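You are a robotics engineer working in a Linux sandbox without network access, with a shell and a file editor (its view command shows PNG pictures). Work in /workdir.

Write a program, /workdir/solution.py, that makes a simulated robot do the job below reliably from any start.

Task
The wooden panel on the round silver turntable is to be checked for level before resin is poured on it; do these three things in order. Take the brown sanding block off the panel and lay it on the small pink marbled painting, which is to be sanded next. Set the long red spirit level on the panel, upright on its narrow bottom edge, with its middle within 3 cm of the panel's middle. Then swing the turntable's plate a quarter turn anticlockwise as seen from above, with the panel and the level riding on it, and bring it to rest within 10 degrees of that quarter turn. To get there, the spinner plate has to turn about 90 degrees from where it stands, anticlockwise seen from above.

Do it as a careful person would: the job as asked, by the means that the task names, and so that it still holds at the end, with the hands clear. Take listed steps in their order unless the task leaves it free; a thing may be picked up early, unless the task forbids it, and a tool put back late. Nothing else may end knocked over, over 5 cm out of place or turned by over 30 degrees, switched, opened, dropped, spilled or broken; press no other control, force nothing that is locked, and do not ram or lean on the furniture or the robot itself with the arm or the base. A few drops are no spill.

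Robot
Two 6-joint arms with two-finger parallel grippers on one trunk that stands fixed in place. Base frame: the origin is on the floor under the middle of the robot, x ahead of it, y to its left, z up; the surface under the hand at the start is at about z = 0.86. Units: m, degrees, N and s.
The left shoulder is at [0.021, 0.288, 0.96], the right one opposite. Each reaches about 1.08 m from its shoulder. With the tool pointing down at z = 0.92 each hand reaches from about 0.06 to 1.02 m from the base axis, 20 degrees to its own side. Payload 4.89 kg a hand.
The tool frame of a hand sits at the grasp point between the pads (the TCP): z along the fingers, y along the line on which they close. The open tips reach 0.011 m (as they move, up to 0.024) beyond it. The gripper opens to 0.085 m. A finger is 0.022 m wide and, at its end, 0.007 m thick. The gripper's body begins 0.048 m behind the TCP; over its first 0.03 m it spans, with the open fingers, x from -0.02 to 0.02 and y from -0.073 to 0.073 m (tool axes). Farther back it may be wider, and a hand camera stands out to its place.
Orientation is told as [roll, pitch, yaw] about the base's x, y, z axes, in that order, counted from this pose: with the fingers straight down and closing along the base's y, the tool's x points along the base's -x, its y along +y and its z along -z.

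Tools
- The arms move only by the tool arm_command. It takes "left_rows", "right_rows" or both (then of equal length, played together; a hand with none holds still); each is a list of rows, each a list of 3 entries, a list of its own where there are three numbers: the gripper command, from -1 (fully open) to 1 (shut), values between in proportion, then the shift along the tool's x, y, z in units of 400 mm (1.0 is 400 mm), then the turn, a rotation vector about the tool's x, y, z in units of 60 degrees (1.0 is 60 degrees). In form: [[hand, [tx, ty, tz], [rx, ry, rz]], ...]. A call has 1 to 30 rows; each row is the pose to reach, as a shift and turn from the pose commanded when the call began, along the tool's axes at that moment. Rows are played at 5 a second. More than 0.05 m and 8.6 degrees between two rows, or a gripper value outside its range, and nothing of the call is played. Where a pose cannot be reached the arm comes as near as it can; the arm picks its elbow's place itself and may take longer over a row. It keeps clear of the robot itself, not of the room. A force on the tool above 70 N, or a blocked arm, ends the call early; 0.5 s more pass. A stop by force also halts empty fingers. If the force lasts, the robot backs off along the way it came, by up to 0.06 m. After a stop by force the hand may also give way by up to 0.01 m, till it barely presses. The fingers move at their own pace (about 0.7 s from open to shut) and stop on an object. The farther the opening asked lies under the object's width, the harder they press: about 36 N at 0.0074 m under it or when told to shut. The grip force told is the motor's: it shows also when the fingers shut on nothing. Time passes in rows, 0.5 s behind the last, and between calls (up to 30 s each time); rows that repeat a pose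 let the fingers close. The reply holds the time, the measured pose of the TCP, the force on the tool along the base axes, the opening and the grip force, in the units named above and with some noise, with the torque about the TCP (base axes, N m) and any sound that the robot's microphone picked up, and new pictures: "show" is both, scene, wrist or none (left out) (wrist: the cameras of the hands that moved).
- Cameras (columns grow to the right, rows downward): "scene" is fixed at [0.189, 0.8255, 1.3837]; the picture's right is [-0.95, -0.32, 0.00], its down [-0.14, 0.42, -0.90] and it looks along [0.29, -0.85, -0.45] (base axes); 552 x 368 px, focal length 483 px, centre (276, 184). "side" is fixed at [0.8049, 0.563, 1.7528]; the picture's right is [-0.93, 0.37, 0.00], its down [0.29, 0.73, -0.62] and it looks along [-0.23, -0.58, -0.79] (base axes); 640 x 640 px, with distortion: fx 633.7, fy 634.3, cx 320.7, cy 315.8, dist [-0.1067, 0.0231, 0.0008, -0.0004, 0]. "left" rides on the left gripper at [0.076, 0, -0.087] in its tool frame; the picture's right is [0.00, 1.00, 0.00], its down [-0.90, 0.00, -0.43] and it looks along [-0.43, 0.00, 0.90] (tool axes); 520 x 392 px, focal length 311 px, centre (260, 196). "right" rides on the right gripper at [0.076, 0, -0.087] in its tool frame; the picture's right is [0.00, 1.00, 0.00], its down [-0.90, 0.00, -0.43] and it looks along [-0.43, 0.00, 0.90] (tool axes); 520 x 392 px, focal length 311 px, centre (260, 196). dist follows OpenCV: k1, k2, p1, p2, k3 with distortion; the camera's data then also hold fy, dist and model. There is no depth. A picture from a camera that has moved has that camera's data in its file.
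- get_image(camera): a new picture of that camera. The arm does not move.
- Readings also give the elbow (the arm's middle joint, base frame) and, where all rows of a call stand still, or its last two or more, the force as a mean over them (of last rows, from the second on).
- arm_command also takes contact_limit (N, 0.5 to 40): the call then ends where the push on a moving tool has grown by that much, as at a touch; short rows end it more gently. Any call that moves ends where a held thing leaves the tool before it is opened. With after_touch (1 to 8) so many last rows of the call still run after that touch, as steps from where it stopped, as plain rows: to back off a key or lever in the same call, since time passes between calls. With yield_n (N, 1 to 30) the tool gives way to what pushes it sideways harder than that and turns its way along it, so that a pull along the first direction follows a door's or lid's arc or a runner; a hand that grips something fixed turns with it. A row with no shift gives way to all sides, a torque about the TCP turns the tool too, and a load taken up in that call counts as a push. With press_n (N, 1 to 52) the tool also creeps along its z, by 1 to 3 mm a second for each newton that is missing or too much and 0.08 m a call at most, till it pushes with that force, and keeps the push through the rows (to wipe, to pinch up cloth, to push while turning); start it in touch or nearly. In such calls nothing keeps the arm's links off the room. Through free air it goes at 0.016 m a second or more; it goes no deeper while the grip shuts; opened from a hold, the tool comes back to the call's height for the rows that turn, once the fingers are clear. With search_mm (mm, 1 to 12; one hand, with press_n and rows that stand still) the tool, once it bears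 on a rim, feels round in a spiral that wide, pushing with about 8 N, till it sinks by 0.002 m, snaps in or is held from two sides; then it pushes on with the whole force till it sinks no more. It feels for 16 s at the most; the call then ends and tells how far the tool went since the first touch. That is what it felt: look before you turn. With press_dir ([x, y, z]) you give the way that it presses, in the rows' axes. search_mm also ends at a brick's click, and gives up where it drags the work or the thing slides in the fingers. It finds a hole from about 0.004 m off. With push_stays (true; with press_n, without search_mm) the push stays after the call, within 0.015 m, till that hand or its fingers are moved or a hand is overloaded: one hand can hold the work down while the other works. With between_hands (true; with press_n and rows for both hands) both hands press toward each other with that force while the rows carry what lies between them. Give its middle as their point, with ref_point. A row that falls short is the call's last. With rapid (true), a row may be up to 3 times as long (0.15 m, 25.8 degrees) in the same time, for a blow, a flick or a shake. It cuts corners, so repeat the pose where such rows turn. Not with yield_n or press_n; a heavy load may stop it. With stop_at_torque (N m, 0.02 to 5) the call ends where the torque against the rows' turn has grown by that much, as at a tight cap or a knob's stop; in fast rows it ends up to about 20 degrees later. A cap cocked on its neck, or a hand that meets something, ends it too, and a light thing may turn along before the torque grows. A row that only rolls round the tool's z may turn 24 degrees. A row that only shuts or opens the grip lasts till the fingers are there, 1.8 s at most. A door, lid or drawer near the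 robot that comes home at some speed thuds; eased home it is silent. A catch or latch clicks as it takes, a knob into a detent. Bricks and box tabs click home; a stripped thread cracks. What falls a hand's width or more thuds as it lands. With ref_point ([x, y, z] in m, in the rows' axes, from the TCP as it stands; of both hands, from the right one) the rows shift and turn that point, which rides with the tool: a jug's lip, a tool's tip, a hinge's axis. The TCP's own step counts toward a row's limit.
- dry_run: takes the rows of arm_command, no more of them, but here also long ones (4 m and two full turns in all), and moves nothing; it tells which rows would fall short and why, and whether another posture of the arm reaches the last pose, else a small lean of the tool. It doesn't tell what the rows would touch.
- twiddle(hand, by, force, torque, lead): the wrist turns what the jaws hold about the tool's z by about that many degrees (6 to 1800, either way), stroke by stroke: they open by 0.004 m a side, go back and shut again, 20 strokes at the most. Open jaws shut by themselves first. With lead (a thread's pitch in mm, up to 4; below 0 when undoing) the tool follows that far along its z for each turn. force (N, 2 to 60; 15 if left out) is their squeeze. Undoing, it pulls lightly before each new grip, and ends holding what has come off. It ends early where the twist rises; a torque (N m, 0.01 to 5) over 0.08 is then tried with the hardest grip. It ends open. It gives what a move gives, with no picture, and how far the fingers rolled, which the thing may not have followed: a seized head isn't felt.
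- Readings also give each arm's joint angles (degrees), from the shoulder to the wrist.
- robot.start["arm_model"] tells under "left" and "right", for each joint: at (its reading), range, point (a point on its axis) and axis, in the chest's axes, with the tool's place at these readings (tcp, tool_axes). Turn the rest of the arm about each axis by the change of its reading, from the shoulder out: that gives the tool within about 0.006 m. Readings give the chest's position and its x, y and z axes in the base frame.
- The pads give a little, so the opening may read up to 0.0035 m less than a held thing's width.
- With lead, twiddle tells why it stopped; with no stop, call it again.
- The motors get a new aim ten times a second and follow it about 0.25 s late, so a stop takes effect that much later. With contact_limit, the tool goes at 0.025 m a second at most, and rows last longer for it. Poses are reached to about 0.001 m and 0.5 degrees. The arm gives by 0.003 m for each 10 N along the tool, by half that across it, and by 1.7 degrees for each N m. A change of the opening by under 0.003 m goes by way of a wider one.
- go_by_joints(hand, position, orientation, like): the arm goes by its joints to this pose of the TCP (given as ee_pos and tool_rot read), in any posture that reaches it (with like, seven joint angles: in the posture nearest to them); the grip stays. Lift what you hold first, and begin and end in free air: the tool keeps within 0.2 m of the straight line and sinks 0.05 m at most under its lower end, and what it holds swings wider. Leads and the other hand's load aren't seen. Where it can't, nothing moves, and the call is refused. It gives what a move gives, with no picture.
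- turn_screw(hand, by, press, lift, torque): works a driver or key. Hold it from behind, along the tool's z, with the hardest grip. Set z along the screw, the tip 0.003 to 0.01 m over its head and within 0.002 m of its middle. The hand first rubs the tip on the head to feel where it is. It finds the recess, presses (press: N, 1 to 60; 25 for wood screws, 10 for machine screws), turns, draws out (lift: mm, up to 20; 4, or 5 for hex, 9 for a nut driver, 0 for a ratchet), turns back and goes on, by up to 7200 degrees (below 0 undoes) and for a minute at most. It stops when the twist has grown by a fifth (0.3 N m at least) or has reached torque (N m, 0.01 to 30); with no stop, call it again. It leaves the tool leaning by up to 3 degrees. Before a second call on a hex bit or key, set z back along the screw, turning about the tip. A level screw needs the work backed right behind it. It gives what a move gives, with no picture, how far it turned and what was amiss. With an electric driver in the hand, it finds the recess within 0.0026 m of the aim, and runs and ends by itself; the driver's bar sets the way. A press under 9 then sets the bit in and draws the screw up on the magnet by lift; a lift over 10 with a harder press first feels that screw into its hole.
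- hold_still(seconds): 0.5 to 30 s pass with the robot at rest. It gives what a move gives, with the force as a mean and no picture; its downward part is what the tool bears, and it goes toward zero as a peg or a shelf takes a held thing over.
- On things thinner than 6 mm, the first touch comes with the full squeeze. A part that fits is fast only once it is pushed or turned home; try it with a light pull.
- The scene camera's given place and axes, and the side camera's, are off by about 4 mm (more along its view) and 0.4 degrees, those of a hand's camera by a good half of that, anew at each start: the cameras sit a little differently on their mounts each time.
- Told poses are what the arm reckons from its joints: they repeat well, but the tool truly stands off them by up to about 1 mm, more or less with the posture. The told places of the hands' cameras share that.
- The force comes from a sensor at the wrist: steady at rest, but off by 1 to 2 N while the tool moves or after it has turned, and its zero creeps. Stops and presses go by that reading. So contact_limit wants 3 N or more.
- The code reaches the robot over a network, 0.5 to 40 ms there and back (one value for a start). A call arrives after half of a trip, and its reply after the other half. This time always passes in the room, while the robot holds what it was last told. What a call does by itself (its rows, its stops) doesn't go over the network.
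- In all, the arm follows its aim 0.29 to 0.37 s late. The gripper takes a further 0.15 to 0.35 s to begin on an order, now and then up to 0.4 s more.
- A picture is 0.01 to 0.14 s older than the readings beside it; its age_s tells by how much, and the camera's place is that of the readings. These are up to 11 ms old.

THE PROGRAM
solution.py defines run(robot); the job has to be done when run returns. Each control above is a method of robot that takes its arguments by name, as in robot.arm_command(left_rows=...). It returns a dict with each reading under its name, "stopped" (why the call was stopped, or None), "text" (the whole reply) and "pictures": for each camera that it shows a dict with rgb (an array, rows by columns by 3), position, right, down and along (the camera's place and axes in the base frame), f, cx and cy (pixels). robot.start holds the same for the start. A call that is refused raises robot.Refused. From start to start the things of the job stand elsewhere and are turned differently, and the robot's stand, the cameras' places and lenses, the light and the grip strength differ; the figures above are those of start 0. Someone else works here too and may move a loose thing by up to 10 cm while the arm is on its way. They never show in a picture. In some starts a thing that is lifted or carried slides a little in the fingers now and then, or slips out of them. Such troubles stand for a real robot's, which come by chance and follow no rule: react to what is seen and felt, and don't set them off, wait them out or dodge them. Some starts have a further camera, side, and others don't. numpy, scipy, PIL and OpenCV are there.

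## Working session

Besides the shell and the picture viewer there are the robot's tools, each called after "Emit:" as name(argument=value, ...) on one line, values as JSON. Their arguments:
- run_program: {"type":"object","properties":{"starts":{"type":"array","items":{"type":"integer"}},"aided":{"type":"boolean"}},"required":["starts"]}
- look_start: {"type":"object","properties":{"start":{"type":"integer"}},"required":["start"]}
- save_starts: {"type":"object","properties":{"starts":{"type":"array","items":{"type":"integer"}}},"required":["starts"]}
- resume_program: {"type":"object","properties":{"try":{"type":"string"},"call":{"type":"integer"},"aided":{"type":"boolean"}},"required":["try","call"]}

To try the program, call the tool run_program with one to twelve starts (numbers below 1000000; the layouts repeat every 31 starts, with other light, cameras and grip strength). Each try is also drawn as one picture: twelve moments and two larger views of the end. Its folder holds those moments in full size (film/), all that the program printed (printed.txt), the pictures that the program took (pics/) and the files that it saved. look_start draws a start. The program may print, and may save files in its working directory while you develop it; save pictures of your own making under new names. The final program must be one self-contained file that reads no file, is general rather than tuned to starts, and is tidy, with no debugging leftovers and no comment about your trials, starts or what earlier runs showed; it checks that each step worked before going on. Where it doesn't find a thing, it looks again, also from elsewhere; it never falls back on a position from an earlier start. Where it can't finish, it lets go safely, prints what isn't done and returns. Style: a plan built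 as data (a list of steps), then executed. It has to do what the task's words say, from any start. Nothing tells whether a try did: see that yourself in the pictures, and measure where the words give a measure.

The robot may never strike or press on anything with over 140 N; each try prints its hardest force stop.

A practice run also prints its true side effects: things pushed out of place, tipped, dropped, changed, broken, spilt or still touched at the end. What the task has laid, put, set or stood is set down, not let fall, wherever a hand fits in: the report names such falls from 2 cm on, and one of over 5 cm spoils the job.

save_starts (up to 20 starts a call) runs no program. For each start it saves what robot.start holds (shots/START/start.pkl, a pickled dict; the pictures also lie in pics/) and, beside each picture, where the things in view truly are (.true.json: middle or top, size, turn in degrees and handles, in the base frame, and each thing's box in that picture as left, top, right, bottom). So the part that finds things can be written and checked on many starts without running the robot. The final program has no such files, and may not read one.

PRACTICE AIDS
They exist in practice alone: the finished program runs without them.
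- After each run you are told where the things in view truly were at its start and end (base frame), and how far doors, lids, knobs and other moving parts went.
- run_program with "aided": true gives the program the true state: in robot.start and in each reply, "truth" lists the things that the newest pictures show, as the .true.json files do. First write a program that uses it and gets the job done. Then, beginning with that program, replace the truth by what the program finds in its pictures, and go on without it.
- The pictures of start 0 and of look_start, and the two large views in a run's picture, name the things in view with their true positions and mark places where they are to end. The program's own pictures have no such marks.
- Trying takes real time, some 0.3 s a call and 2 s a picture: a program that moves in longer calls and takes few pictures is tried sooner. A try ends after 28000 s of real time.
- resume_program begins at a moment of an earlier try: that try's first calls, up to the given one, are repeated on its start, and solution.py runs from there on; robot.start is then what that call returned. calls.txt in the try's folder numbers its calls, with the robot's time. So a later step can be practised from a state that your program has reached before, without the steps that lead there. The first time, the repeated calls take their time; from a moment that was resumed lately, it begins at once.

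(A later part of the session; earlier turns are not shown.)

View /workdir/dev/v.png

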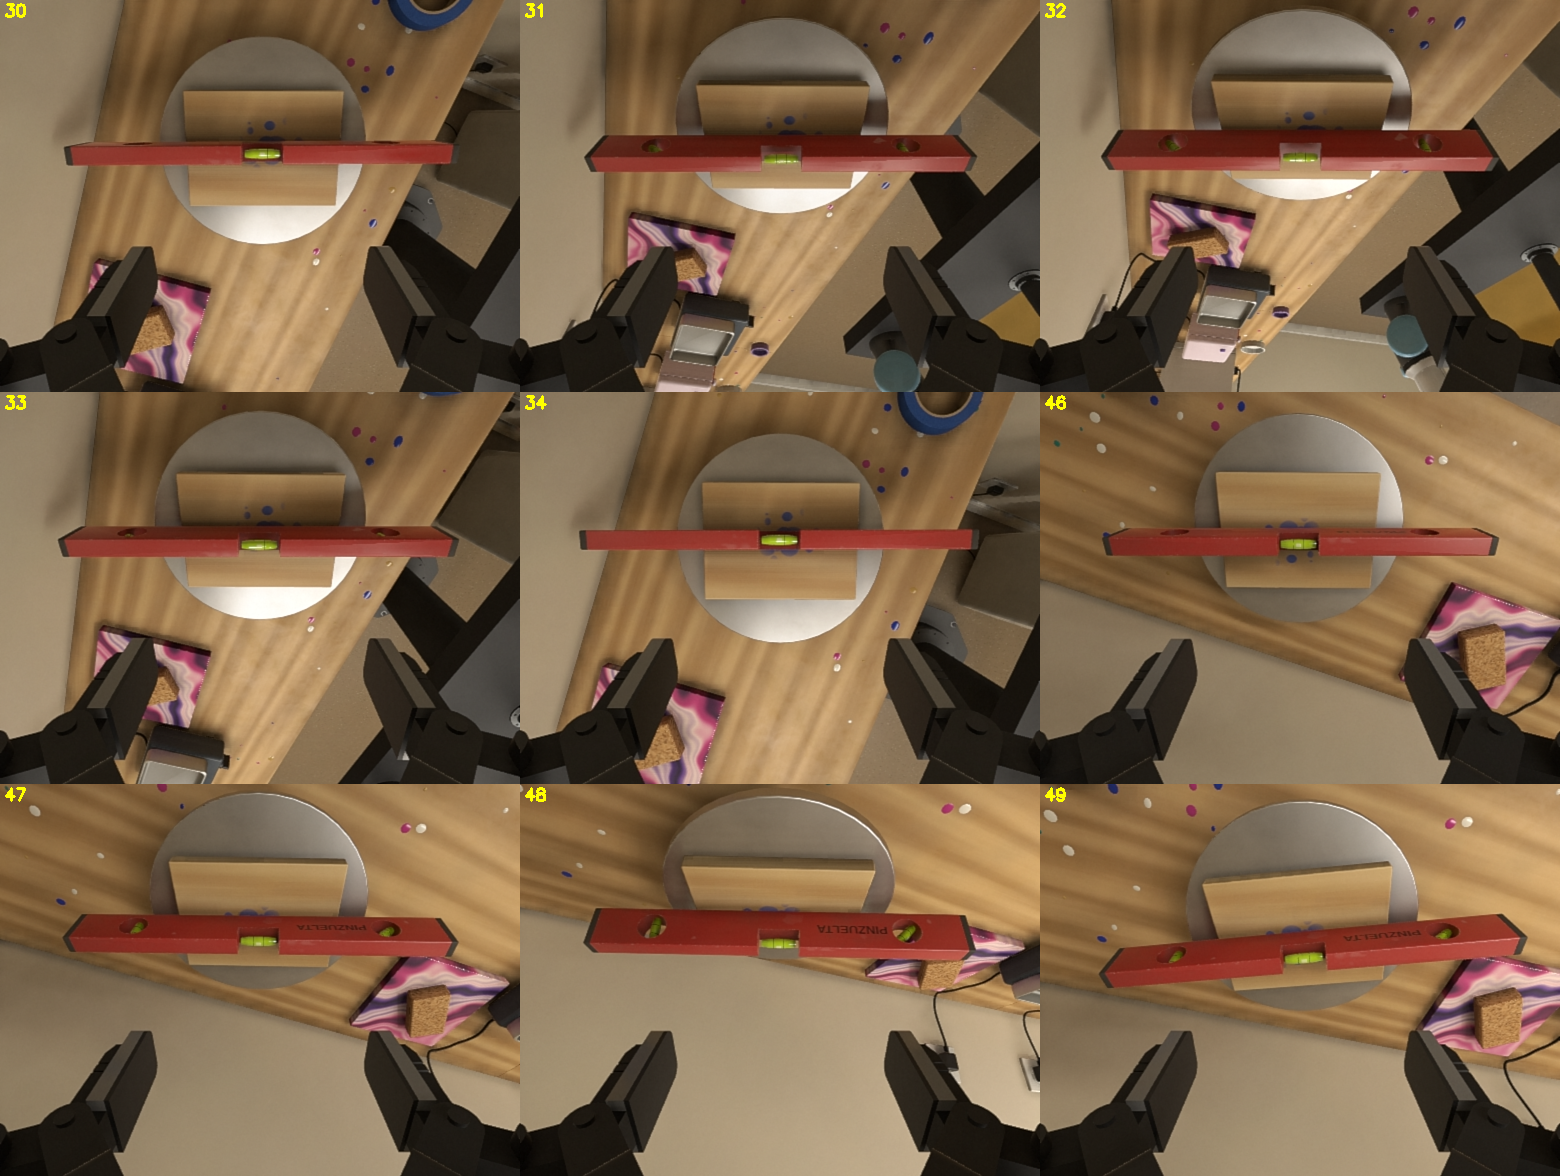

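Emit:
run_program(starts=[2,4,8,11,12,13,14,15,16,17,18,19], aided=true)

```text
start 2: the program ran to its end; ended at 223 s after 182 calls; force stops 0; side effects: none; picture: runs/006_start2/film.png
truly, at the start (base frame, m): sanding block middle [0.6, -0.14, 0.957], turned -90.0 degrees; small painting middle [0.666, 0.179, 0.869], turned -85.0 degrees; spirit level middle [0.421, 0.052, 0.886], turned -90.0 degrees; wood panel middle [0.6, -0.14, 0.933], turned -160.0 degrees; spinner plate middle [0.6, -0.14, 0.918], turned to 0.0 degrees (shut 0.0, open 360.0); bottle warmer dial middle [0.491, 0.388, 0.891], turned to 0.0 degrees (shut 0.0, open 90.0); bottle warmer middle [0.58, 0.45, 0.902], turned -90.0 degrees; paint spinner middle [0.6, -0.14, 0.885], turned -160.0 degrees; bottle warmer cord middle [0.776, 0.38, 0.894]; masking tape middle [0.46, -0.42, 0.872], turned -90.0 degrees
truly, at the end (base frame, m): sanding block middle [0.665, 0.18, 0.893], turned -136.0 degrees; small painting middle [0.666, 0.179, 0.869], turned -85.0 degrees; spirit level middle [0.599, -0.138, 0.968], turned -71.0 degrees; wood panel middle [0.6, -0.14, 0.933], turned -72.0 degrees; spinner plate middle [0.6, -0.14, 0.918], turned to 88.4 degrees (shut 0.0, open 360.0); masking tape middle [0.46, -0.42, 0.872], turned -90.0 degrees; paint spinner middle [0.6, -0.14, 0.885], turned -160.0 degrees
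truly, parts that move: spinner plate turns from 0 (shut) to 360 (open) degrees: 0 at the start, -0.2 to 88.4 on the way, 88.4 at the end; bottle warmer dial turns from 0 (shut) to 90 (open) degrees: 0 at the start, 0 to 0 on the way, 0 at the end

start 4: the program ran to its end; ended at 186 s after 144 calls; force stops 0; side effects: none; picture: runs/006_start4/film.png
truly, at the start (base frame, m): sanding block middle [0.65, -0.19, 0.957], turned -90.0 degrees; small painting middle [0.684, 0.098, 0.869], turned -119.0 degrees; spirit level middle [0.458, 0.094, 0.886], turned -90.0 degrees; wood panel middle [0.65, -0.19, 0.933], turned -160.0 degrees; spinner plate middle [0.65, -0.19, 0.918], turned to 0.0 degrees (shut 0.0, open 360.0); bottle warmer dial middle [0.541, 0.338, 0.891], turned to 0.0 degrees (shut 0.0, open 90.0); bottle warmer middle [0.63, 0.4, 0.902], turned -90.0 degrees; paint spinner middle [0.65, -0.19, 0.885], turned -160.0 degrees; bottle warmer plug middle [0.888, 0.31, 1.03], turned -90.0 degrees; bottle warmer cord middle [0.826, 0.33, 0.894]; charm mould middle [0.455, 0.52, 0.869], turned -90.0 degrees; masking tape middle [0.51, -0.47, 0.872], turned -90.0 degrees
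truly, at the end (base frame, m): sanding block middle [0.685, 0.097, 0.893], turned -141.0 degrees; small painting middle [0.684, 0.098, 0.869], turned -119.0 degrees; spirit level middle [0.65, -0.187, 0.968], turned -67.0 degrees; wood panel middle [0.65, -0.19, 0.933], turned -68.0 degrees; spinner plate middle [0.65, -0.19, 0.918], turned to 92.1 degrees (shut 0.0, open 360.0); masking tape middle [0.51, -0.47, 0.872], turned -90.0 degrees; paint spinner middle [0.65, -0.19, 0.885], turned -160.0 degrees
truly, parts that move: spinner plate turns from 0 (shut) to 360 (open) degrees: 0 at the start, -0.1 to 92.1 on the way, 92.1 at the end; bottle warmer dial turns from 0 (shut) to 90 (open) degrees: 0 at the start, 0 to 0 on the way, 0 at the end

start 8: the program ran to its end; ended at 200 s after 154 calls; force stops 0; side effects: none; picture: runs/006_start8/film.png
truly, at the start (base frame, m): sanding block middle [0.6, -0.14, 0.957], turned -90.0 degrees; small painting middle [0.691, 0.2, 0.869], turned 121.0 degrees; spirit level middle [0.384, 0.13, 0.886], turned -90.0 degrees; wood panel middle [0.6, -0.14, 0.933], turned -160.0 degrees; spinner plate middle [0.6, -0.14, 0.918], turned to 0.0 degrees (shut 0.0, open 360.0); paint spinner middle [0.6, -0.14, 0.885], turned -160.0 degrees; bottle warmer dial middle [0.491, 0.388, 0.891], turned to 0.0 degrees (shut 0.0, open 90.0); masking tape middle [0.46, -0.42, 0.872], turned -90.0 degrees; bottle warmer middle [0.58, 0.45, 0.902], turned -90.0 degrees; bottle warmer plug middle [0.838, 0.36, 1.03], turned -90.0 degrees; bottle warmer cord middle [0.776, 0.38, 0.894]
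truly, at the end (base frame, m): sanding block middle [0.69, 0.2, 0.893], turned -136.0 degrees; small painting middle [0.691, 0.2, 0.869], turned 121.0 degrees; spirit level middle [0.601, -0.14, 0.968], turned -73.0 degrees; wood panel middle [0.6, -0.14, 0.933], turned -73.0 degrees; spinner plate middle [0.6, -0.14, 0.918], turned to 87.3 degrees (shut 0.0, open 360.0); masking tape middle [0.46, -0.42, 0.872], turned -90.0 degrees; paint spinner middle [0.6, -0.14, 0.885], turned -160.0 degrees
truly, parts that move: spinner plate turns from 0 (shut) to 360 (open) degrees: 0 at the start, 0 to 87.4 on the way, 87.3 at the end; bottle warmer dial turns from 0 (shut) to 90 (open) degrees: 0 at the start, 0 to 0 on the way, 0 at the end

start 11: the program ran to its end; ended at 199 s after 146 calls; force stops 0; side effects: none; picture: runs/006_start11/film.png
truly, at the start (base frame, m): sanding block middle [0.6, -0.19, 0.957], turned -90.0 degrees; small painting middle [0.577, 0.113, 0.869], turned -68.0 degrees; spirit level middle [0.395, 0.112, 0.886], turned -90.0 degrees; wood panel middle [0.6, -0.19, 0.933], turned -160.0 degrees; spinner plate middle [0.6, -0.19, 0.918], turned to 0.0 degrees (shut 0.0, open 360.0); bottle warmer dial middle [0.491, 0.338, 0.891], turned to 0.0 degrees (shut 0.0, open 90.0); paint spinner middle [0.6, -0.19, 0.885], turned -160.0 degrees; bottle warmer middle [0.58, 0.4, 0.902], turned -90.0 degrees; bottle warmer plug middle [0.838, 0.31, 1.03], turned -90.0 degrees; bottle warmer cord middle [0.776, 0.33, 0.894]; masking tape middle [0.46, -0.47, 0.872], turned -90.0 degrees; charm mould middle [0.405, 0.52, 0.869], turned -90.0 degrees
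truly, at the end (base frame, m): sanding block middle [0.58, 0.11, 0.893], turned -134.0 degrees; small painting middle [0.577, 0.113, 0.869], turned -68.0 degrees; spirit level middle [0.603, -0.188, 0.968], turned -70.0 degrees; wood panel middle [0.6, -0.19, 0.933], turned -69.0 degrees; spinner plate middle [0.6, -0.19, 0.918], turned to 90.6 degrees (shut 0.0, open 360.0); masking tape middle [0.46, -0.47, 0.872], turned -90.0 degrees; paint spinner middle [0.6, -0.19, 0.885], turned -160.0 degrees
truly, parts that move: spinner plate turns from 0 (shut) to 360 (open) degrees: 0 at the start, 0 to 90.6 on the way, 90.6 at the end; bottle warmer dial turns from 0 (shut) to 90 (open) degrees: 0 at the start, 0 to 0 on the way, 0 at the end

start 12: the program ran to its end; ended at 201 s after 156 calls; force stops 0; side effects: none; picture: runs/006_start12/film.png
truly, at the start (base frame, m): sanding block middle [0.65, -0.24, 0.957], turned -90.0 degrees; small painting middle [0.763, 0.048, 0.869], turned -2.0 degrees; spirit level middle [0.515, 0.158, 0.886], turned -90.0 degrees; wood panel middle [0.65, -0.24, 0.933], turned -160.0 degrees; spinner plate middle [0.65, -0.24, 0.918], turned to 0.0 degrees (shut 0.0, open 360.0); bottle warmer dial middle [0.541, 0.288, 0.891], turned to 0.0 degrees (shut 0.0, open 90.0); paint spinner middle [0.65, -0.24, 0.885], turned -160.0 degrees; bottle warmer middle [0.63, 0.35, 0.902], turned -90.0 degrees; masking tape middle [0.51, -0.52, 0.872], turned -90.0 degrees
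truly, at the end (base frame, m): sanding block middle [0.761, 0.051, 0.893], turned -146.0 degrees; small painting middle [0.763, 0.048, 0.869], turned -2.0 degrees; spirit level middle [0.648, -0.235, 0.968], turned -72.0 degrees; wood panel middle [0.65, -0.24, 0.933], turned -71.0 degrees; spinner plate middle [0.65, -0.24, 0.918], turned to 88.9 degrees (shut 0.0, open 360.0); masking tape middle [0.51, -0.52, 0.872], turned -90.0 degrees; paint spinner middle [0.65, -0.24, 0.885], turned -160.0 degrees
truly, parts that move: spinner plate turns from 0 (shut) to 360 (open) degrees: 0 at the start, -0.3 to 88.9 on the way, 88.9 at the end; bottle warmer dial turns from 0 (shut) to 90 (open) degrees: 0 at the start, 0 to 0 on the way, 0 at the end

start 13: the program ran to its end; ended at 247 s after 190 calls; force stops 0; side effects: none; picture: runs/006_start13/film.png
truly, at the start (base frame, m): sanding block middle [0.6, -0.14, 0.957], turned -90.0 degrees; small painting middle [0.686, 0.174, 0.869], turned 48.0 degrees; spirit level middle [0.4, 0.173, 0.886], turned -90.0 degrees; wood panel middle [0.6, -0.14, 0.933], turned -160.0 degrees; spinner plate middle [0.6, -0.14, 0.918], turned to 0.0 degrees (shut 0.0, open 360.0); bottle warmer dial middle [0.491, 0.388, 0.891], turned to 0.0 degrees (shut 0.0, open 90.0); bottle warmer middle [0.58, 0.45, 0.902], turned -90.0 degrees; paint spinner middle [0.6, -0.14, 0.885], turned -160.0 degrees; bottle warmer plug middle [0.838, 0.36, 1.03], turned -90.0 degrees; bottle warmer cord middle [0.776, 0.38, 0.894]; masking tape middle [0.46, -0.42, 0.872], turned -90.0 degrees; charm mould middle [0.405, 0.57, 0.869], turned -90.0 degrees; ultraviolet lamp key middle [0.55, 0.71, 0.958], slid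 to -0.0 (shut 0.0, open 0.003); ultraviolet lamp plug middle [0.838, 0.68, 1.03], turned -90.0 degrees
truly, at the end (base frame, m): sanding block middle [0.687, 0.173, 0.893], turned -137.0 degrees; small painting middle [0.686, 0.174, 0.869], turned 48.0 degrees; spirit level middle [0.602, -0.137, 0.968], turned -70.0 degrees; wood panel middle [0.6, -0.14, 0.933], turned -70.0 degrees; spinner plate middle [0.6, -0.14, 0.918], turned to 90.2 degrees (shut 0.0, open 360.0); masking tape middle [0.46, -0.42, 0.872], turned -90.0 degrees; paint spinner middle [0.6, -0.14, 0.885], turned -160.0 degrees
truly, parts that move: spinner plate turns from 0 (shut) to 360 (open) degrees: 0 at the start, 0 to 90.3 on the way, 90.2 at the end; bottle warmer dial turns from 0 (shut) to 90 (open) degrees: 0 at the start, 0 to 0 on the way, 0 at the end; ultraviolet lamp key slides from 0 (shut) to 3 (open) mm: -0 at the start, -0 to -0 on the way, -0 at the end

start 14: the program ran to its end; ended at 191 s after 139 calls; force stops 0; side effects: none; picture: runs/006_start14/film.png
truly, at the start (base frame, m): sanding block middle [0.65, -0.19, 0.957], turned -90.0 degrees; small painting middle [0.613, 0.065, 0.869], turned 85.0 degrees; spirit level middle [0.457, 0.006, 0.886], turned -90.0 degrees; wood panel middle [0.65, -0.19, 0.933], turned -160.0 degrees; spinner plate middle [0.65, -0.19, 0.918], turned to 0.0 degrees (shut 0.0, open 360.0); bottle warmer dial middle [0.541, 0.338, 0.891], turned to 0.0 degrees (shut 0.0, open 90.0); masking tape middle [0.51, -0.47, 0.872], turned -90.0 degrees; bottle warmer middle [0.63, 0.4, 0.902], turned -90.0 degrees; paint spinner middle [0.65, -0.19, 0.885], turned -160.0 degrees; bottle warmer plug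 middle [0.888, 0.31, 1.03], turned -90.0 degrees; bottle warmer cord middle [0.826, 0.33, 0.894]
truly, at the end (base frame, m): sanding block middle [0.613, 0.064, 0.893], turned -138.0 degrees; small painting middle [0.613, 0.065, 0.869], turned 85.0 degrees; spirit level middle [0.652, -0.188, 0.968], turned -71.0 degrees; wood panel middle [0.65, -0.19, 0.933], turned -70.0 degrees; spinner plate middle [0.65, -0.19, 0.918], turned to 89.6 degrees (shut 0.0, open 360.0); masking tape middle [0.51, -0.47, 0.872], turned -90.0 degrees; paint spinner middle [0.65, -0.19, 0.885], turned -160.0 degrees
truly, parts that move: spinner plate turns from 0 (shut) to 360 (open) degrees: 0 at the start, 0 to 89.6 on the way, 89.6 at the end; bottle warmer dial turns from 0 (shut) to 90 (open) degrees: 0 at the start, 0 to 0 on the way, 0 at the end

start 15: the program ran to its end; ended at 373 s after 266 calls; force stops 0; side effects: none; picture: runs/006_start15/film.png
truly, at the start (base frame, m): sanding block middle [0.65, -0.19, 0.957], turned -90.0 degrees; small painting middle [0.654, 0.107, 0.869], turned -25.0 degrees; spirit level middle [0.433, 0.179, 0.886], turned -90.0 degrees; wood panel middle [0.65, -0.19, 0.933], turned -160.0 degrees; spinner plate middle [0.65, -0.19, 0.918], turned to 0.0 degrees (shut 0.0, open 360.0); paint spinner middle [0.65, -0.19, 0.885], turned -160.0 degrees; bottle warmer dial middle [0.541, 0.338, 0.891], turned to 0.0 degrees (shut 0.0, open 90.0); masking tape middle [0.51, -0.47, 0.872], turned -90.0 degrees; bottle warmer middle [0.63, 0.4, 0.902], turned -90.0 degrees; bottle warmer plug middle [0.888, 0.31, 1.03], turned -90.0 degrees; bottle warmer cord middle [0.826, 0.33, 0.894]; charm mould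 middle [0.455, 0.52, 0.869], turned -90.0 degrees
truly, at the end (base frame, m): sanding block middle [0.652, 0.108, 0.893], turned -138.0 degrees; small painting middle [0.654, 0.107, 0.869], turned -25.0 degrees; spirit level middle [0.65, -0.188, 0.968], turned -70.0 degrees; wood panel middle [0.65, -0.19, 0.933], turned -70.0 degrees; spinner plate middle [0.65, -0.19, 0.918], turned to 90.2 degrees (shut 0.0, open 360.0); masking tape middle [0.51, -0.47, 0.872], turned -90.0 degrees; paint spinner middle [0.65, -0.19, 0.885], turned -160.0 degrees
truly, parts that move: spinner plate turns from 0 (shut) to 360 (open) degrees: 0 at the start, -0.1 to 90.2 on the way, 90.2 at the end; bottle warmer dial turns from 0 (shut) to 90 (open) degrees: 0 at the start, 0 to 0 on the way, 0 at the end

start 16: the program ran to its end; ended at 192 s after 139 calls; force stops 0; side effects: none; picture: runs/006_start16/film.png
truly, at the start (base frame, m): sanding block middle [0.6, -0.14, 0.957], turned -90.0 degrees; small painting middle [0.673, 0.232, 0.869], turned -91.0 degrees; spirit level middle [0.378, 0.12, 0.886], turned -90.0 degrees; wood panel middle [0.6, -0.14, 0.933], turned -160.0 degrees; spinner plate middle [0.6, -0.14, 0.918], turned to 0.0 degrees (shut 0.0, open 360.0); bottle warmer dial middle [0.491, 0.388, 0.891], turned to 0.0 degrees (shut 0.0, open 90.0); bottle warmer middle [0.58, 0.45, 0.902], turned -90.0 degrees; paint spinner middle [0.6, -0.14, 0.885], turned -160.0 degrees; bottle warmer plug middle [0.838, 0.36, 1.03], turned -90.0 degrees; masking tape middle [0.46, -0.42, 0.872], turned -90.0 degrees; bottle warmer cord middle [0.776, 0.38, 0.894]
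truly, at the end (base frame, m): sanding block middle [0.672, 0.234, 0.893], turned -133.0 degrees; small painting middle [0.673, 0.232, 0.869], turned -91.0 degrees; spirit level middle [0.598, -0.139, 0.968], turned -71.0 degrees; wood panel middle [0.6, -0.14, 0.933], turned -71.0 degrees; spinner plate middle [0.6, -0.14, 0.918], turned to 89.3 degrees (shut 0.0, open 360.0); masking tape middle [0.46, -0.42, 0.872], turned -90.0 degrees; paint spinner middle [0.6, -0.14, 0.885], turned -160.0 degrees
truly, parts that move: spinner plate turns from 0 (shut) to 360 (open) degrees: 0 at the start, -0.1 to 89.3 on the way, 89.3 at the end; bottle warmer dial turns from 0 (shut) to 90 (open) degrees: 0 at the start, 0 to 0 on the way, 0 at the end

start 17: the program ran to its end; ended at 308 s after 244 calls; force stops 0; side effects: none; picture: runs/006_start17/film.png
truly, at the start (base frame, m): sanding block middle [0.65, -0.19, 0.957], turned -90.0 degrees; small painting middle [0.639, 0.103, 0.869], turned 30.0 degrees; spirit level middle [0.444, 0.18, 0.886], turned -90.0 degrees; wood panel middle [0.65, -0.19, 0.933], turned -160.0 degrees; spinner plate middle [0.65, -0.19, 0.918], turned to 0.0 degrees (shut 0.0, open 360.0); bottle warmer dial middle [0.541, 0.338, 0.891], turned to 0.0 degrees (shut 0.0, open 90.0); bottle warmer middle [0.63, 0.4, 0.902], turned -90.0 degrees; paint spinner middle [0.65, -0.19, 0.885], turned -160.0 degrees; masking tape middle [0.51, -0.47, 0.872], turned -90.0 degrees; bottle warmer plug middle [0.888, 0.31, 1.03], turned -90.0 degrees; bottle warmer cord middle [0.826, 0.33, 0.894]
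truly, at the end (base frame, m): sanding block middle [0.637, 0.104, 0.893], turned -138.0 degrees; small painting middle [0.639, 0.103, 0.869], turned 30.0 degrees; spirit level middle [0.649, -0.19, 0.968], turned -73.0 degrees; wood panel middle [0.65, -0.19, 0.933], turned -72.0 degrees; spinner plate middle [0.65, -0.19, 0.918], turned to 87.6 degrees (shut 0.0, open 360.0); masking tape middle [0.51, -0.47, 0.872], turned -90.0 degrees; paint spinner middle [0.65, -0.19, 0.885], turned -160.0 degrees
truly, parts that move: spinner plate turns from 0 (shut) to 360 (open) degrees: 0 at the start, -0.3 to 87.7 on the way, 87.6 at the end; bottle warmer dial turns from 0 (shut) to 90 (open) degrees: 0 at the start, 0 to 0 on the way, 0 at the end

start 18: the program ran to its end; ended at 208 s after 161 calls; force stops 0; side effects: none; picture: runs/006_start18/film.png
truly, at the start (base frame, m): sanding block middle [0.7, -0.24, 0.957], turned -90.0 degrees; small painting middle [0.786, 0.066, 0.869], turned 31.0 degrees; spirit level middle [0.542, 0.177, 0.886], turned -90.0 degrees; wood panel middle [0.7, -0.24, 0.933], turned -160.0 degrees; spinner plate middle [0.7, -0.24, 0.918], turned to 0.0 degrees (shut 0.0, open 360.0); bottle warmer dial middle [0.591, 0.288, 0.891], turned to 0.0 degrees (shut 0.0, open 90.0); paint spinner middle [0.7, -0.24, 0.885], turned -160.0 degrees; masking tape middle [0.56, -0.52, 0.872], turned -90.0 degrees; bottle warmer middle [0.68, 0.35, 0.902], turned -90.0 degrees; charm mould middle [0.505, 0.47, 0.869], turned -90.0 degrees; bottle warmer plug middle [0.938, 0.26, 1.03], turned -90.0 degrees; bottle warmer cord middle [0.876, 0.28, 0.894]
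truly, at the end (base frame, m): sanding block middle [0.785, 0.066, 0.893], turned -147.0 degrees; small painting middle [0.786, 0.066, 0.869], turned 31.0 degrees; spirit level middle [0.702, -0.238, 0.968], turned -69.0 degrees; wood panel middle [0.7, -0.24, 0.933], turned -69.0 degrees; spinner plate middle [0.7, -0.24, 0.918], turned to 90.8 degrees (shut 0.0, open 360.0); masking tape middle [0.56, -0.52, 0.872], turned -90.0 degrees; paint spinner middle [0.7, -0.24, 0.885], turned -160.0 degrees
truly, parts that move: spinner plate turns from 0 (shut) to 360 (open) degrees: 0 at the start, -0.2 to 90.8 on the way, 90.8 at the end; bottle warmer dial turns from 0 (shut) to 90 (open) degrees: 0 at the start, 0 to 0 on the way, 0 at the end; ultraviolet lamp key slides from 0 (shut) to 3 (open) mm: -0 at the start, -0 to -0 on the way, -0 at the end

start 19: the program ran to its end; ended at 189 s after 140 calls; force stops 0; side effects: none; picture: runs/006_start19/film.png
truly, at the start (base frame, m): sanding block middle [0.65, -0.19, 0.957], turned -90.0 degrees; small painting middle [0.739, 0.083, 0.869], turned 88.0 degrees; spirit level middle [0.501, 0.184, 0.886], turned -90.0 degrees; wood panel middle [0.65, -0.19, 0.933], turned -160.0 degrees; spinner plate middle [0.65, -0.19, 0.918], turned to 0.0 degrees (shut 0.0, open 360.0); bottle warmer dial middle [0.541, 0.338, 0.891], turned to 0.0 degrees (shut 0.0, open 90.0); bottle warmer middle [0.63, 0.4, 0.902], turned -90.0 degrees; bottle warmer plug middle [0.888, 0.31, 1.03], turned -90.0 degrees; paint spinner middle [0.65, -0.19, 0.885], turned -160.0 degrees; bottle warmer cord middle [0.826, 0.33, 0.894]; charm mould middle [0.455, 0.52, 0.869], turned -90.0 degrees; masking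 tape middle [0.51, -0.47, 0.872], turned -90.0 degrees; ultraviolet lamp plug middle [0.888, 0.63, 1.03], turned -90.0 degrees
truly, at the end (base frame, m): sanding block middle [0.739, 0.082, 0.893], turned -143.0 degrees; small painting middle [0.739, 0.083, 0.869], turned 88.0 degrees; spirit level middle [0.651, -0.188, 0.968], turned -69.0 degrees; wood panel middle [0.65, -0.19, 0.933], turned -69.0 degrees; spinner plate middle [0.65, -0.19, 0.918], turned to 90.8 degrees (shut 0.0, open 360.0); masking tape middle [0.51, -0.47, 0.872], turned -90.0 degrees; paint spinner middle [0.65, -0.19, 0.885], turned -160.0 degrees
truly, parts that move: spinner plate turns from 0 (shut) to 360 (open) degrees: 0 at the start, -0.1 to 90.9 on the way, 90.8 at the end; bottle warmer dial turns from 0 (shut) to 90 (open) degrees: 0 at the start, 0 to 0 on the way, 0 at the end
```

```bash
cd /workdir && cat > dev/brief.sh <<'EOF'
#!/bin/bash
# brief of runs
for d in /workdir/runs/$1*; do echo "== $(basename $d)"; grep -E "PRINT|!!|Traceback|Error" $d/log.txt | grep -v "All steps" | cut -c1-170; grep -oE "slide [0-9.]+" $d/log.txt | awk '{if($2>m)m=$2}END{if(m>5)print "   max slide",m}'; grep -E "measure|confirm" $d/log.txt | grep -E "score 0\.[0-5]" | sed -E 's/\[[-0-9.]+\.[0-9]+, [-0-9., ]+\]//' | cut -c1-130; done
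EOF
bash dev/brief.sh 006
```

```text
== 006_start11
 55   61.6  measure spirit level [19] None score 0.00 
119  153.3  measure panel [42, 43]  y20.2 t0.0 score 0.32 ERR [93, 123, -16] y-0.8 truetilt 0
== 006_start12
 25   25.1 PRINT While trying to lay the sanding block on the painting: the sanding block is no longer where it was seen.
   max slide 7.9
 25   25.1  confirm sanding block [8] score 0.12 shift  vial 0.00 ERR [13, 50, -60] y-21.2 truetilt 0
== 006_start13
 86  103.6 PRINT While trying to stand the spirit level on the panel: stopped in row 8 (right hand): the held thing left the tool; the commanded pose is now the measured 
 87  104.4 !! watch Trouble('the spirit level is not in the fingers')
   max slide 17.8
 58   62.7  measure spirit level [19] None score 0.00 
143  177.9  measure panel [46, 47, 48]  y88.9 t0.0 score 0.22 ERR [145, 221, -19] y-21.1 truetilt 0
== 006_start14
   max slide 7.3
 93  120.4  measure panel [32, 33, 34]  y88.1 t0.0 score 0.28 ERR [145, 199, -21] y-21.9 truetilt 0
== 006_start15
 69   83.4 PRINT While trying to stand the spirit level on the panel: stopped in row 8 (right hand): the held thing left the tool; the commanded pose is now the measured 
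 70   84.2 !! watch Trouble('the spirit level is not in the fingers')
107  131.6 !! roll_over Trouble('stopped in row 8 (right hand): the held thing left the tool; the commanded pose is now the measured one')
107  131.6 PRINT While trying to stand the spirit level on the panel: stopped in row 8 (right hand): the held thing left the tool; the commanded pose is now the measured 
108  132.4 !! watch Trouble('the spirit level is not in the fingers')
   max slide 13.2
220  305.0  measure panel [72, 73, 74]  y20.2 t0.0 score 0.57 ERR [0, 0, -5] y0.2 truetilt 0
== 006_start16
 58   66.1  measure spirit level [19] None score 0.00 
== 006_start17
 44   49.3 PRINT While trying to lay the sanding block on the painting: the sanding block did not come to rest where it should.
 99  109.6 PRINT While trying to lay the sanding block on the painting: the sanding block did not come to rest where it should.
206  244.9  measure panel [76, 77, 78]  y89.3 t0.0 score 0.27 ERR [139, 222, -9] y-20.7 truetilt 0
== 006_start18
109  131.8  measure panel [35, 36, 37]  y0.4 t0.0 score 0.34 ERR [126, 354, -40] y-19.6 truetilt 0
155  197.8  measure panel [49, 50, 51]  y110.7 t0.0 score 0.55 ERR [4, 0, -4] y-0.3 truetilt 0
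== 006_start19
== 006_start2
 27   29.8 PRINT While trying to lay the sanding block on the painting: the fingers met something on their way round the sanding block.
   max slide 6.6
== 006_start4
 97  117.4  measure panel [32, 33, 34]  y-0.5 t0.0 score 0.18 ERR [111, 194, 1] y-20.5 truetilt 0
== 006_start8
   max slide 7.0
 58   63.8  measure spirit level [19] None score 0.00 
115  138.0  measure panel [37, 38, 39]  y89.5 t0.0 score 0.29 ERR [141, 219, -10] y-20.5 truetilt 0
```

```bash
cd /workdir && awk '$1>=60 && $1<=175' runs/006_start15/log.txt | grep -v "   dry" | cut -c1-200
```

```text
 61   71.6    mv r 19 [0.4357, 0.1807, 1.07] [-0.3, 0.1, 90.1] F [-0.8, -0.6, -1.2] w 0.0484 0.1 []
 62   73.4    mv r 6 [0.4362, 0.181, 0.9659] [-0.1, -0.3, 90.1] F [-0.3, -0.8, -1.3] w 0.0484 0.1 []
 63   73.4  confirm spirit level [21] score 0.94 shift [-2.6, -0.8, -3.1] vial 0.97 ERR [0, 1, -3] y0.1 truetilt 0
 64   75.1    mv r 5 [0.4332, 0.1802, 0.9662] [0.3, 0.3, 90.0] F [-0.5, -0.6, -1.4] w 0.0484 0.0 []
 65   79.1    mv r 17 [0.4335, 0.1807, 0.889] [0.0, -0.3, 90.0] F [0.3, -0.1, 0.4] w 0.0484 0.0 []
 66   79.1  confirm spirit level [22] score 0.99 shift [0.3, 0.6, -3.9] vial 0.94 ERR [1, 2, -4] y0.1 truetilt 0
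 67   80.8    mv r 2 [0.4334, 0.1808, 0.8891] [0.1, -0.3, 90.0] F [-1.1, 0.2, 3.9] w 0.0221 43.7 []
 69   83.4    mv r 8 [0.433, 0.1805, 1.001] [0.0, -0.3, 90.0] F [0.0, -0.1, -0.1] w 0.0 31.6 [('stopped in row 8 (right hand)', 'the held thing left the tool; the commanded pose is now the measured o'
 69   83.4 PRINT While trying to stand the spirit level on the panel: stopped in row 8 (right hand): the held thing left the tool; the commanded pose is now the measured one.
 70   84.2    mv r 1 [0.4331, 0.1805, 1.0009] [0.0, -0.3, 90.0] F [0.0, -0.4, -0.3] w 0.0 32.3 []
 70   84.2 !! watch Trouble('the spirit level is not in the fingers')
 71   85.8    mv r 2 [0.4331, 0.1805, 1.001] [0.0, -0.3, 90.0] F [-0.1, 0.0, -0.1] w 0.04 0.0 []
 72   87.9    mv r 7 [0.433, 0.1805, 1.0783] [0.0, -0.3, 90.0] F [-0.1, 0.4, -0.4] w 0.04 0.2 []
 72   87.9 let_go 
 75   90.7    mv r 11 [0.6353, 0.0926, 1.1698] [-0.1, 1.9, 42.3] F [0.7, 0.6, 1.2] w 0.0851 0.2 []
 77   92.8    mv r 7 [0.553, 0.0188, 1.1362] [-0.1, -22.1, 42.5] F [0.8, 0.9, 1.5] w 0.0851 0.0 []
 78   92.8  measure sanding block [24, 25] [0.6541, 0.1102, 0.8885] y42.3 t0.0 score 0.87 ERR [2, 2, -4] y0.3 truetilt 0
 78   92.8  measure painting [24, 25] [0.6539, 0.1086, 0.8684] y64.9 t0.0 score 0.85 ERR [0, 2, -1] y-0.1 truetilt 0
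 80   96.1    mv r 10 [0.5583, -0.2248, 1.1932] [-0.2, -14.0, 21.2] F [0.9, 1.2, 1.9] w 0.0851 0.1 []
 82   98.1    mv r 7 [0.6662, -0.1846, 1.2101] [0.1, 10.1, 21.3] F [0.2, 0.5, 1.6] w 0.0851 0.1 []
 83   98.1  measure panel [26, 27] [0.6529, -0.1894, 0.9291] y20.2 t0.0 score 0.88 ERR [3, 1, -4] y0.2 truetilt 0
 86  102.1    mv r 15 [0.4253, 0.1471, 1.2749] [7.0, 5.8, 1.3] F [0.8, 0.5, 2.4] w 0.0851 0.1 []
 88  104.2    mv r 7 [0.3128, 0.1496, 1.2471] [7.0, -18.2, -2.0] F [1.6, 0.8, 2.8] w 0.0851 0.0 []
 89  104.2  measure spirit level [28, 29] [0.4644, 0.1804, 0.8669] y89.4 t70.2 score 0.94 ERR [3, 2, -4] y0.4 truetilt 90
 91  109.3    mv r 7 [0.3286, 0.1822, 1.1094] [-0.1, -21.8, -0.7] F [1.5, 0.9, 2.3] w 0.0851 0.1 []
 93  111.2    mv r 6 [0.4204, 0.1806, 1.1414] [0.0, -2.1, -0.5] F [1.1, 0.6, 2.5] w 0.0851 0.1 []
 95  113.0    mv r 6 [0.5168, 0.1798, 1.1408] [0.2, 17.8, -0.7] F [0.4, 0.4, 2.3] w 0.0851 0.0 []
 96  113.0  measure spirit level [30, 31, 32] [0.4633, 0.1789, 0.8688] y89.4 t88.0 score 0.84 ERR [2, 1, -2] y0.4 truetilt 90
 97  113.0 choose_grasp [0.4633, 0.1789, 0.8688] y-90.6 t2.0 tool [-0.03, 0.0, 0.015] lean 0 open 0.078 crowd 0.0000
 99  120.1    mv r 19 [0.4603, 0.2089, 1.0692] [1.9, 0.0, -90.3] F [2.0, 1.4, 5.2] w 0.0784 0.1 []
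100  122.0    mv r 6 [0.4612, 0.2081, 0.947] [1.9, 0.0, -90.7] F [1.8, 1.6, 5.4] w 0.0784 0.0 []
101  122.0  confirm spirit level [33] score 0.96 shift [-0.7, -3.7, -0.9] vial 0.00 ERR [2, -3, -3] y0.5 truetilt 90
102  123.6    mv r 5 [0.4596, 0.2056, 0.9458] [1.9, 0.0, -90.7] F [2.0, 1.2, 4.8] w 0.0784 0.1 []
103  127.0    mv r 14 [0.4625, 0.2058, 0.8841] [1.8, -0.1, -90.2] F [-0.1, 0.0, 0.5] w 0.0784 0.0 []
104  127.0  confirm spirit level [34] score 0.94 shift [-0.7, 0.2, -1.3] vial 0.00 ERR [1, -3, -4] y0.4 truetilt 90
105  128.9    mv r 2 [0.4623, 0.2058, 0.8843] [1.8, -0.1, -90.3] F [-0.3, -0.6, 0.0] w 0.0524 43.4 []
107  131.6    mv r 8 [0.4625, 0.2059, 0.9987] [0.2, -0.1, -90.3] F [0.2, -0.2, -0.3] w 0.0 35.2 [('stopped in row 8 (right hand)', 'the held thing left the tool; the commanded pose is now the measured
107  131.6 !! roll_over Trouble('stopped in row 8 (right hand): the held thing left the tool; the commanded pose is now the measured one')
107  131.6 PRINT While trying to stand the spirit level on the panel: stopped in row 8 (right hand): the held thing left the tool; the commanded pose is now the measured one.
108  132.4    mv r 1 [0.4625, 0.2059, 0.9986] [0.2, -0.1, -90.3] F [-0.1, 0.0, -0.4] w 0.0 35.2 []
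108  132.4 !! watch Trouble('the spirit level is not in the fingers')
109  134.2    mv r 2 [0.4625, 0.2059, 0.9986] [0.2, -0.1, -90.3] F [-0.2, 0.0, -0.5] w 0.0708 0.1 []
110  135.8    mv r 5 [0.4624, 0.2054, 1.0455] [0.2, -0.1, -90.3] F [0.0, 0.1, -0.2] w 0.0708 0.0 []
111  137.6    mv r 6 [0.4621, 0.2054, 1.1057] [0.2, -0.1, -90.3] F [-0.2, 0.1, 0.0] w 0.0708 0.0 []
111  137.6 let_go 
114  143.4    mv r 26 [0.6351, 0.0938, 1.1701] [0.0, 1.9, 42.3] F [-1.8, -0.6, -4.1] w 0.0851 0.2 []
116  145.5    mv r 7 [0.5533, 0.0191, 1.1357] [-0.1, -21.8, 42.5] F [-1.2, -0.8, -3.1] w 0.0851 0.0 []
117  145.5  measure sanding block [36, 37] [0.6538, 0.11, 0.89] y42.3 t0.0 score 0.87 ERR [2, 2, -3] y0.3 truetilt 0
117  145.5  measure painting [36, 37] [0.6539, 0.1085, 0.8689] y64.9 t0.0 score 0.84 ERR [0, 2, 0] y-0.1 truetilt 0
119  148.9    mv r 10 [0.5585, -0.2262, 1.1918] [-0.1, -14.0, 21.0] F [-1.2, -0.1, -2.5] w 0.0851 0.0 []
121  151.0    mv r 7 [0.6655, -0.1839, 1.2118] [0.1, 9.9, 21.4] F [-1.5, -1.2, -3.2] w 0.0851 0.0 []
122  151.0  measure panel [38, 39] [0.6529, -0.1894, 0.9292] y20.1 t0.0 score 0.87 ERR [3, 1, -4] y0.1 truetilt 0
125  155.0    mv r 15 [0.4535, 0.1424, 1.2594] [6.6, 5.4, 0.6] F [-1.0, -1.0, -2.2] w 0.0851 0.0 []
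127  157.1    mv r 7 [0.3417, 0.1472, 1.2324] [7.3, -18.3, -2.7] F [-0.7, -0.3, -2.1] w 0.0851 0.1 []
128  157.1  measure spirit level [40, 41] [0.4536, 0.1811, 0.8687] y94.8 t91.3 score 0.90 ERR [3, 3, -2] y-0.2 truetilt 90
131  161.8    mv r 7 [0.2996, 0.1417, 1.0974] [6.8, -26.6, 1.8] F [-0.2, -0.2, -1.8] w 0.0851 0.0 []
133  163.7    mv r 6 [0.3888, 0.1466, 1.1367] [6.5, -6.9, 4.2] F [-1.0, -0.4, -2.5] w 0.0851 0.1 []
135  165.5    mv r 6 [0.4844, 0.1535, 1.1441] [6.3, 12.8, 6.9] F [-1.6, -0.6, -2.8] w 0.0851 0.1 []
136  165.5  measure spirit level [42, 43, 44] [0.4529, 0.1813, 0.87] y94.7 t94.0 score 0.87 ERR [2, 3, -1] y-0.3 truetilt 90
137  165.5 choose_grasp [0.4529, 0.1813, 0.87] y-85.3 t4.0 tool [-0.03, 0.0, 0.015] lean 0 open 0.078 crowd 0.0000
139  172.7    mv r 19 [0.4558, 0.2118, 1.07] [-4.0, -0.1, -85.6] F [0.1, -0.2, 0.3] w 0.0784 0.1 []
140  174.5    mv r 6 [0.4551, 0.2122, 0.9483] [-3.9, -0.1, -85.6] F [-0.3, 0.2, -0.5] w 0.0784 0.1 []
141  174.5  confirm spirit level [45] score 0.97 shift [-1.3, -6.3, -2.4] vial 0.00 ERR [1, -3, -3] y-0.1 truetilt 90
142  176.2    mv r 5 [0.4554, 0.2053, 0.9492] [-3.9, -0.1, -85.1] F [-0.1, 0.1, 0.2] w 0.0784 0.1 []
143  179.6    mv r 14 [0.4494, 0.2048, 0.8853] [-4.0, -0.1, -84.6] F [0.6, -0.2, -0.2] w 0.0784 0.0 []
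144  179.6  confirm spirit level [46] score 0.92 shift [-0.0, -0.7, -2.6] vial 0.00 ERR [1, -4, -3] y-0.1 truetilt 90
145  181.8    mv r 2 [0.4493, 0.2048, 0.8848] [-4.1, -0.2, -84.6] F [-0.7, -0.1, 0.2] w 0.0532 43.0 []
147  184.1    mv r 8 [0.4486, 0.205, 0.9979] [-0.2, 0.1, -84.7] F [0.3, -0.1, -4.3] w 0.0521 40.4 []
148  184.1 watch [48] slide 1.9 pitch 0.0 ERR [1, -2, 1] y-0.1 truetilt 90
149  187.1    mv r 11 [0.568, 0.0781, 1.0235] [-0.1, -0.1, -84.6] F [0.3, -0.1, -4.5] w 0.0521 39.9 []
150  187.1 watch [49] slide 1.6 pitch 0.0 ERR [1, -2, 0] y-0.0 truetilt 90
151  191.8    mv r 20 [0.5427, 0.0488, 1.0241] [-0.1, 0.4, 0.1] F [-0.7, -1.0, -6.4] w 0.0521 40.1 []
152  191.8 watch [50] slide 1.5 pitch 0.0 ERR [3, 0, 0] y-0.3 truetilt 90
153  194.9    mv r 12 [0.5414, 0.0393, 1.0192] [44.8, -0.7, 0.6] F [-1.8, -0.9, -4.7] w 0.0521 40.5 []
154  194.9 watch [51] slide 3.3 pitch 0.0 ERR [1, -1, 1] y-1.7 truetilt 45
155  199.0    mv l 17 [0.5972, 0.18, 1.1349] [-45.0, -0.4, 0.1] F [-0.4, 0.0, 1.6] w 0.0484 0.0 []
156  200.8    mv l 6 [0.5981, 0.1092, 1.0655] [-45.0, -0.3, 0.5] F [-0.1, 0.4, 1.4] w 0.0484 0.0 []
157  200.8 watch [52] slide 3.2 pitch 0.0 ERR [1, -1, 1] y-1.7 truetilt 45
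158  202.5    mv l 5 [0.5993, 0.1099, 1.0654] [-45.0, -0.3, 0.5] F [-0.3, -0.5, 1.2] w 0.0484 0.0 []
159  206.5    mv l 17 [0.5985, 0.0535, 1.0098] [-45.4, -0.4, 0.0] F [0.0, 0.6, 0.0] w 0.0484 0.2 []
160  208.1    mv l 2 [0.599, 0.0542, 1.0093] [-45.2, 0.1, 0.6] F [1.6, 3.6, 0.0] w 0.0221 44.0 []
162  210.5    mv r 2 [0.541, 0.038, 1.0213] [44.6, -1.3, -0.4] F [-1.6, -0.9, -0.7] w 0.0703 0.0 []
163  212.1    mv r 5 [0.5411, 0.0061, 1.0525] [44.9, -0.7, 0.6] F [-1.5, -1.0, -1.2] w 0.0703 0.1 []
164  215.7    mv r 15 [0.4489, -0.3494, 1.2002] [0.0, -0.1, 0.1] F [-0.6, -0.8, -2.0] w 0.0703 0.1 []
165  218.7    mv l 12 [0.6007, 0.0497, 1.0101] [-0.2, -0.4, 0.0] F [0.1, 0.5, -5.3] w 0.0221 44.4 []
166  218.7 watch [54] slide 1.3 pitch 0.0 ERR [1, 0, -1] y-0.5 truetilt 1
167  223.7    mv l 21 [0.5712, 0.0202, 1.0137] [-0.3, 0.0, -89.1] F [1.9, -0.7, -5.9] w 0.0221 44.1 []
168  223.7 watch [55] slide 12.5 pitch 0.0 ERR [0, 0, -4] y-0.6 truetilt 5
169  226.8    mv l 12 [0.4358, 0.1496, 1.0232] [-0.3, 0.1, -89.6] F [2.2, -0.8, -5.8] w 0.0221 43.8 []
170  226.8 watch [56] slide 12.4 pitch 0.0 ERR [0, 0, -4] y-0.1 truetilt 5
171  232.3    mv l 24 [0.4362, 0.1486, 0.9135] [0.1, 0.9, -89.6] F [-1.0, 0.4, -2.1] w 0.0221 44.0 []
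172  232.3 watch [57] slide 12.0 pitch 0.0 ERR [0, 0, -4] y-1.1 truetilt 4
173  235.5    mv l 14 [0.4358, 0.1485, 0.8943] [0.0, -0.1, -89.7] F [0.6, -0.8, 0.9] w 0.0221 43.7 [('stopped in row 13 (left hand)', 'the force on the tool changed by as much as was asked; the comman
174  235.5 watch [58] slide 5.6 pitch 0.0 ERR [0, 0, 0] y-0.2 truetilt 0
174  235.5 lower True
175  237.2    mv l 2 [0.4358, 0.1487, 0.8943] [0.2, -0.6, -89.7] F [0.6, 0.0, 0.4] w 0.0403 0.1 []
```

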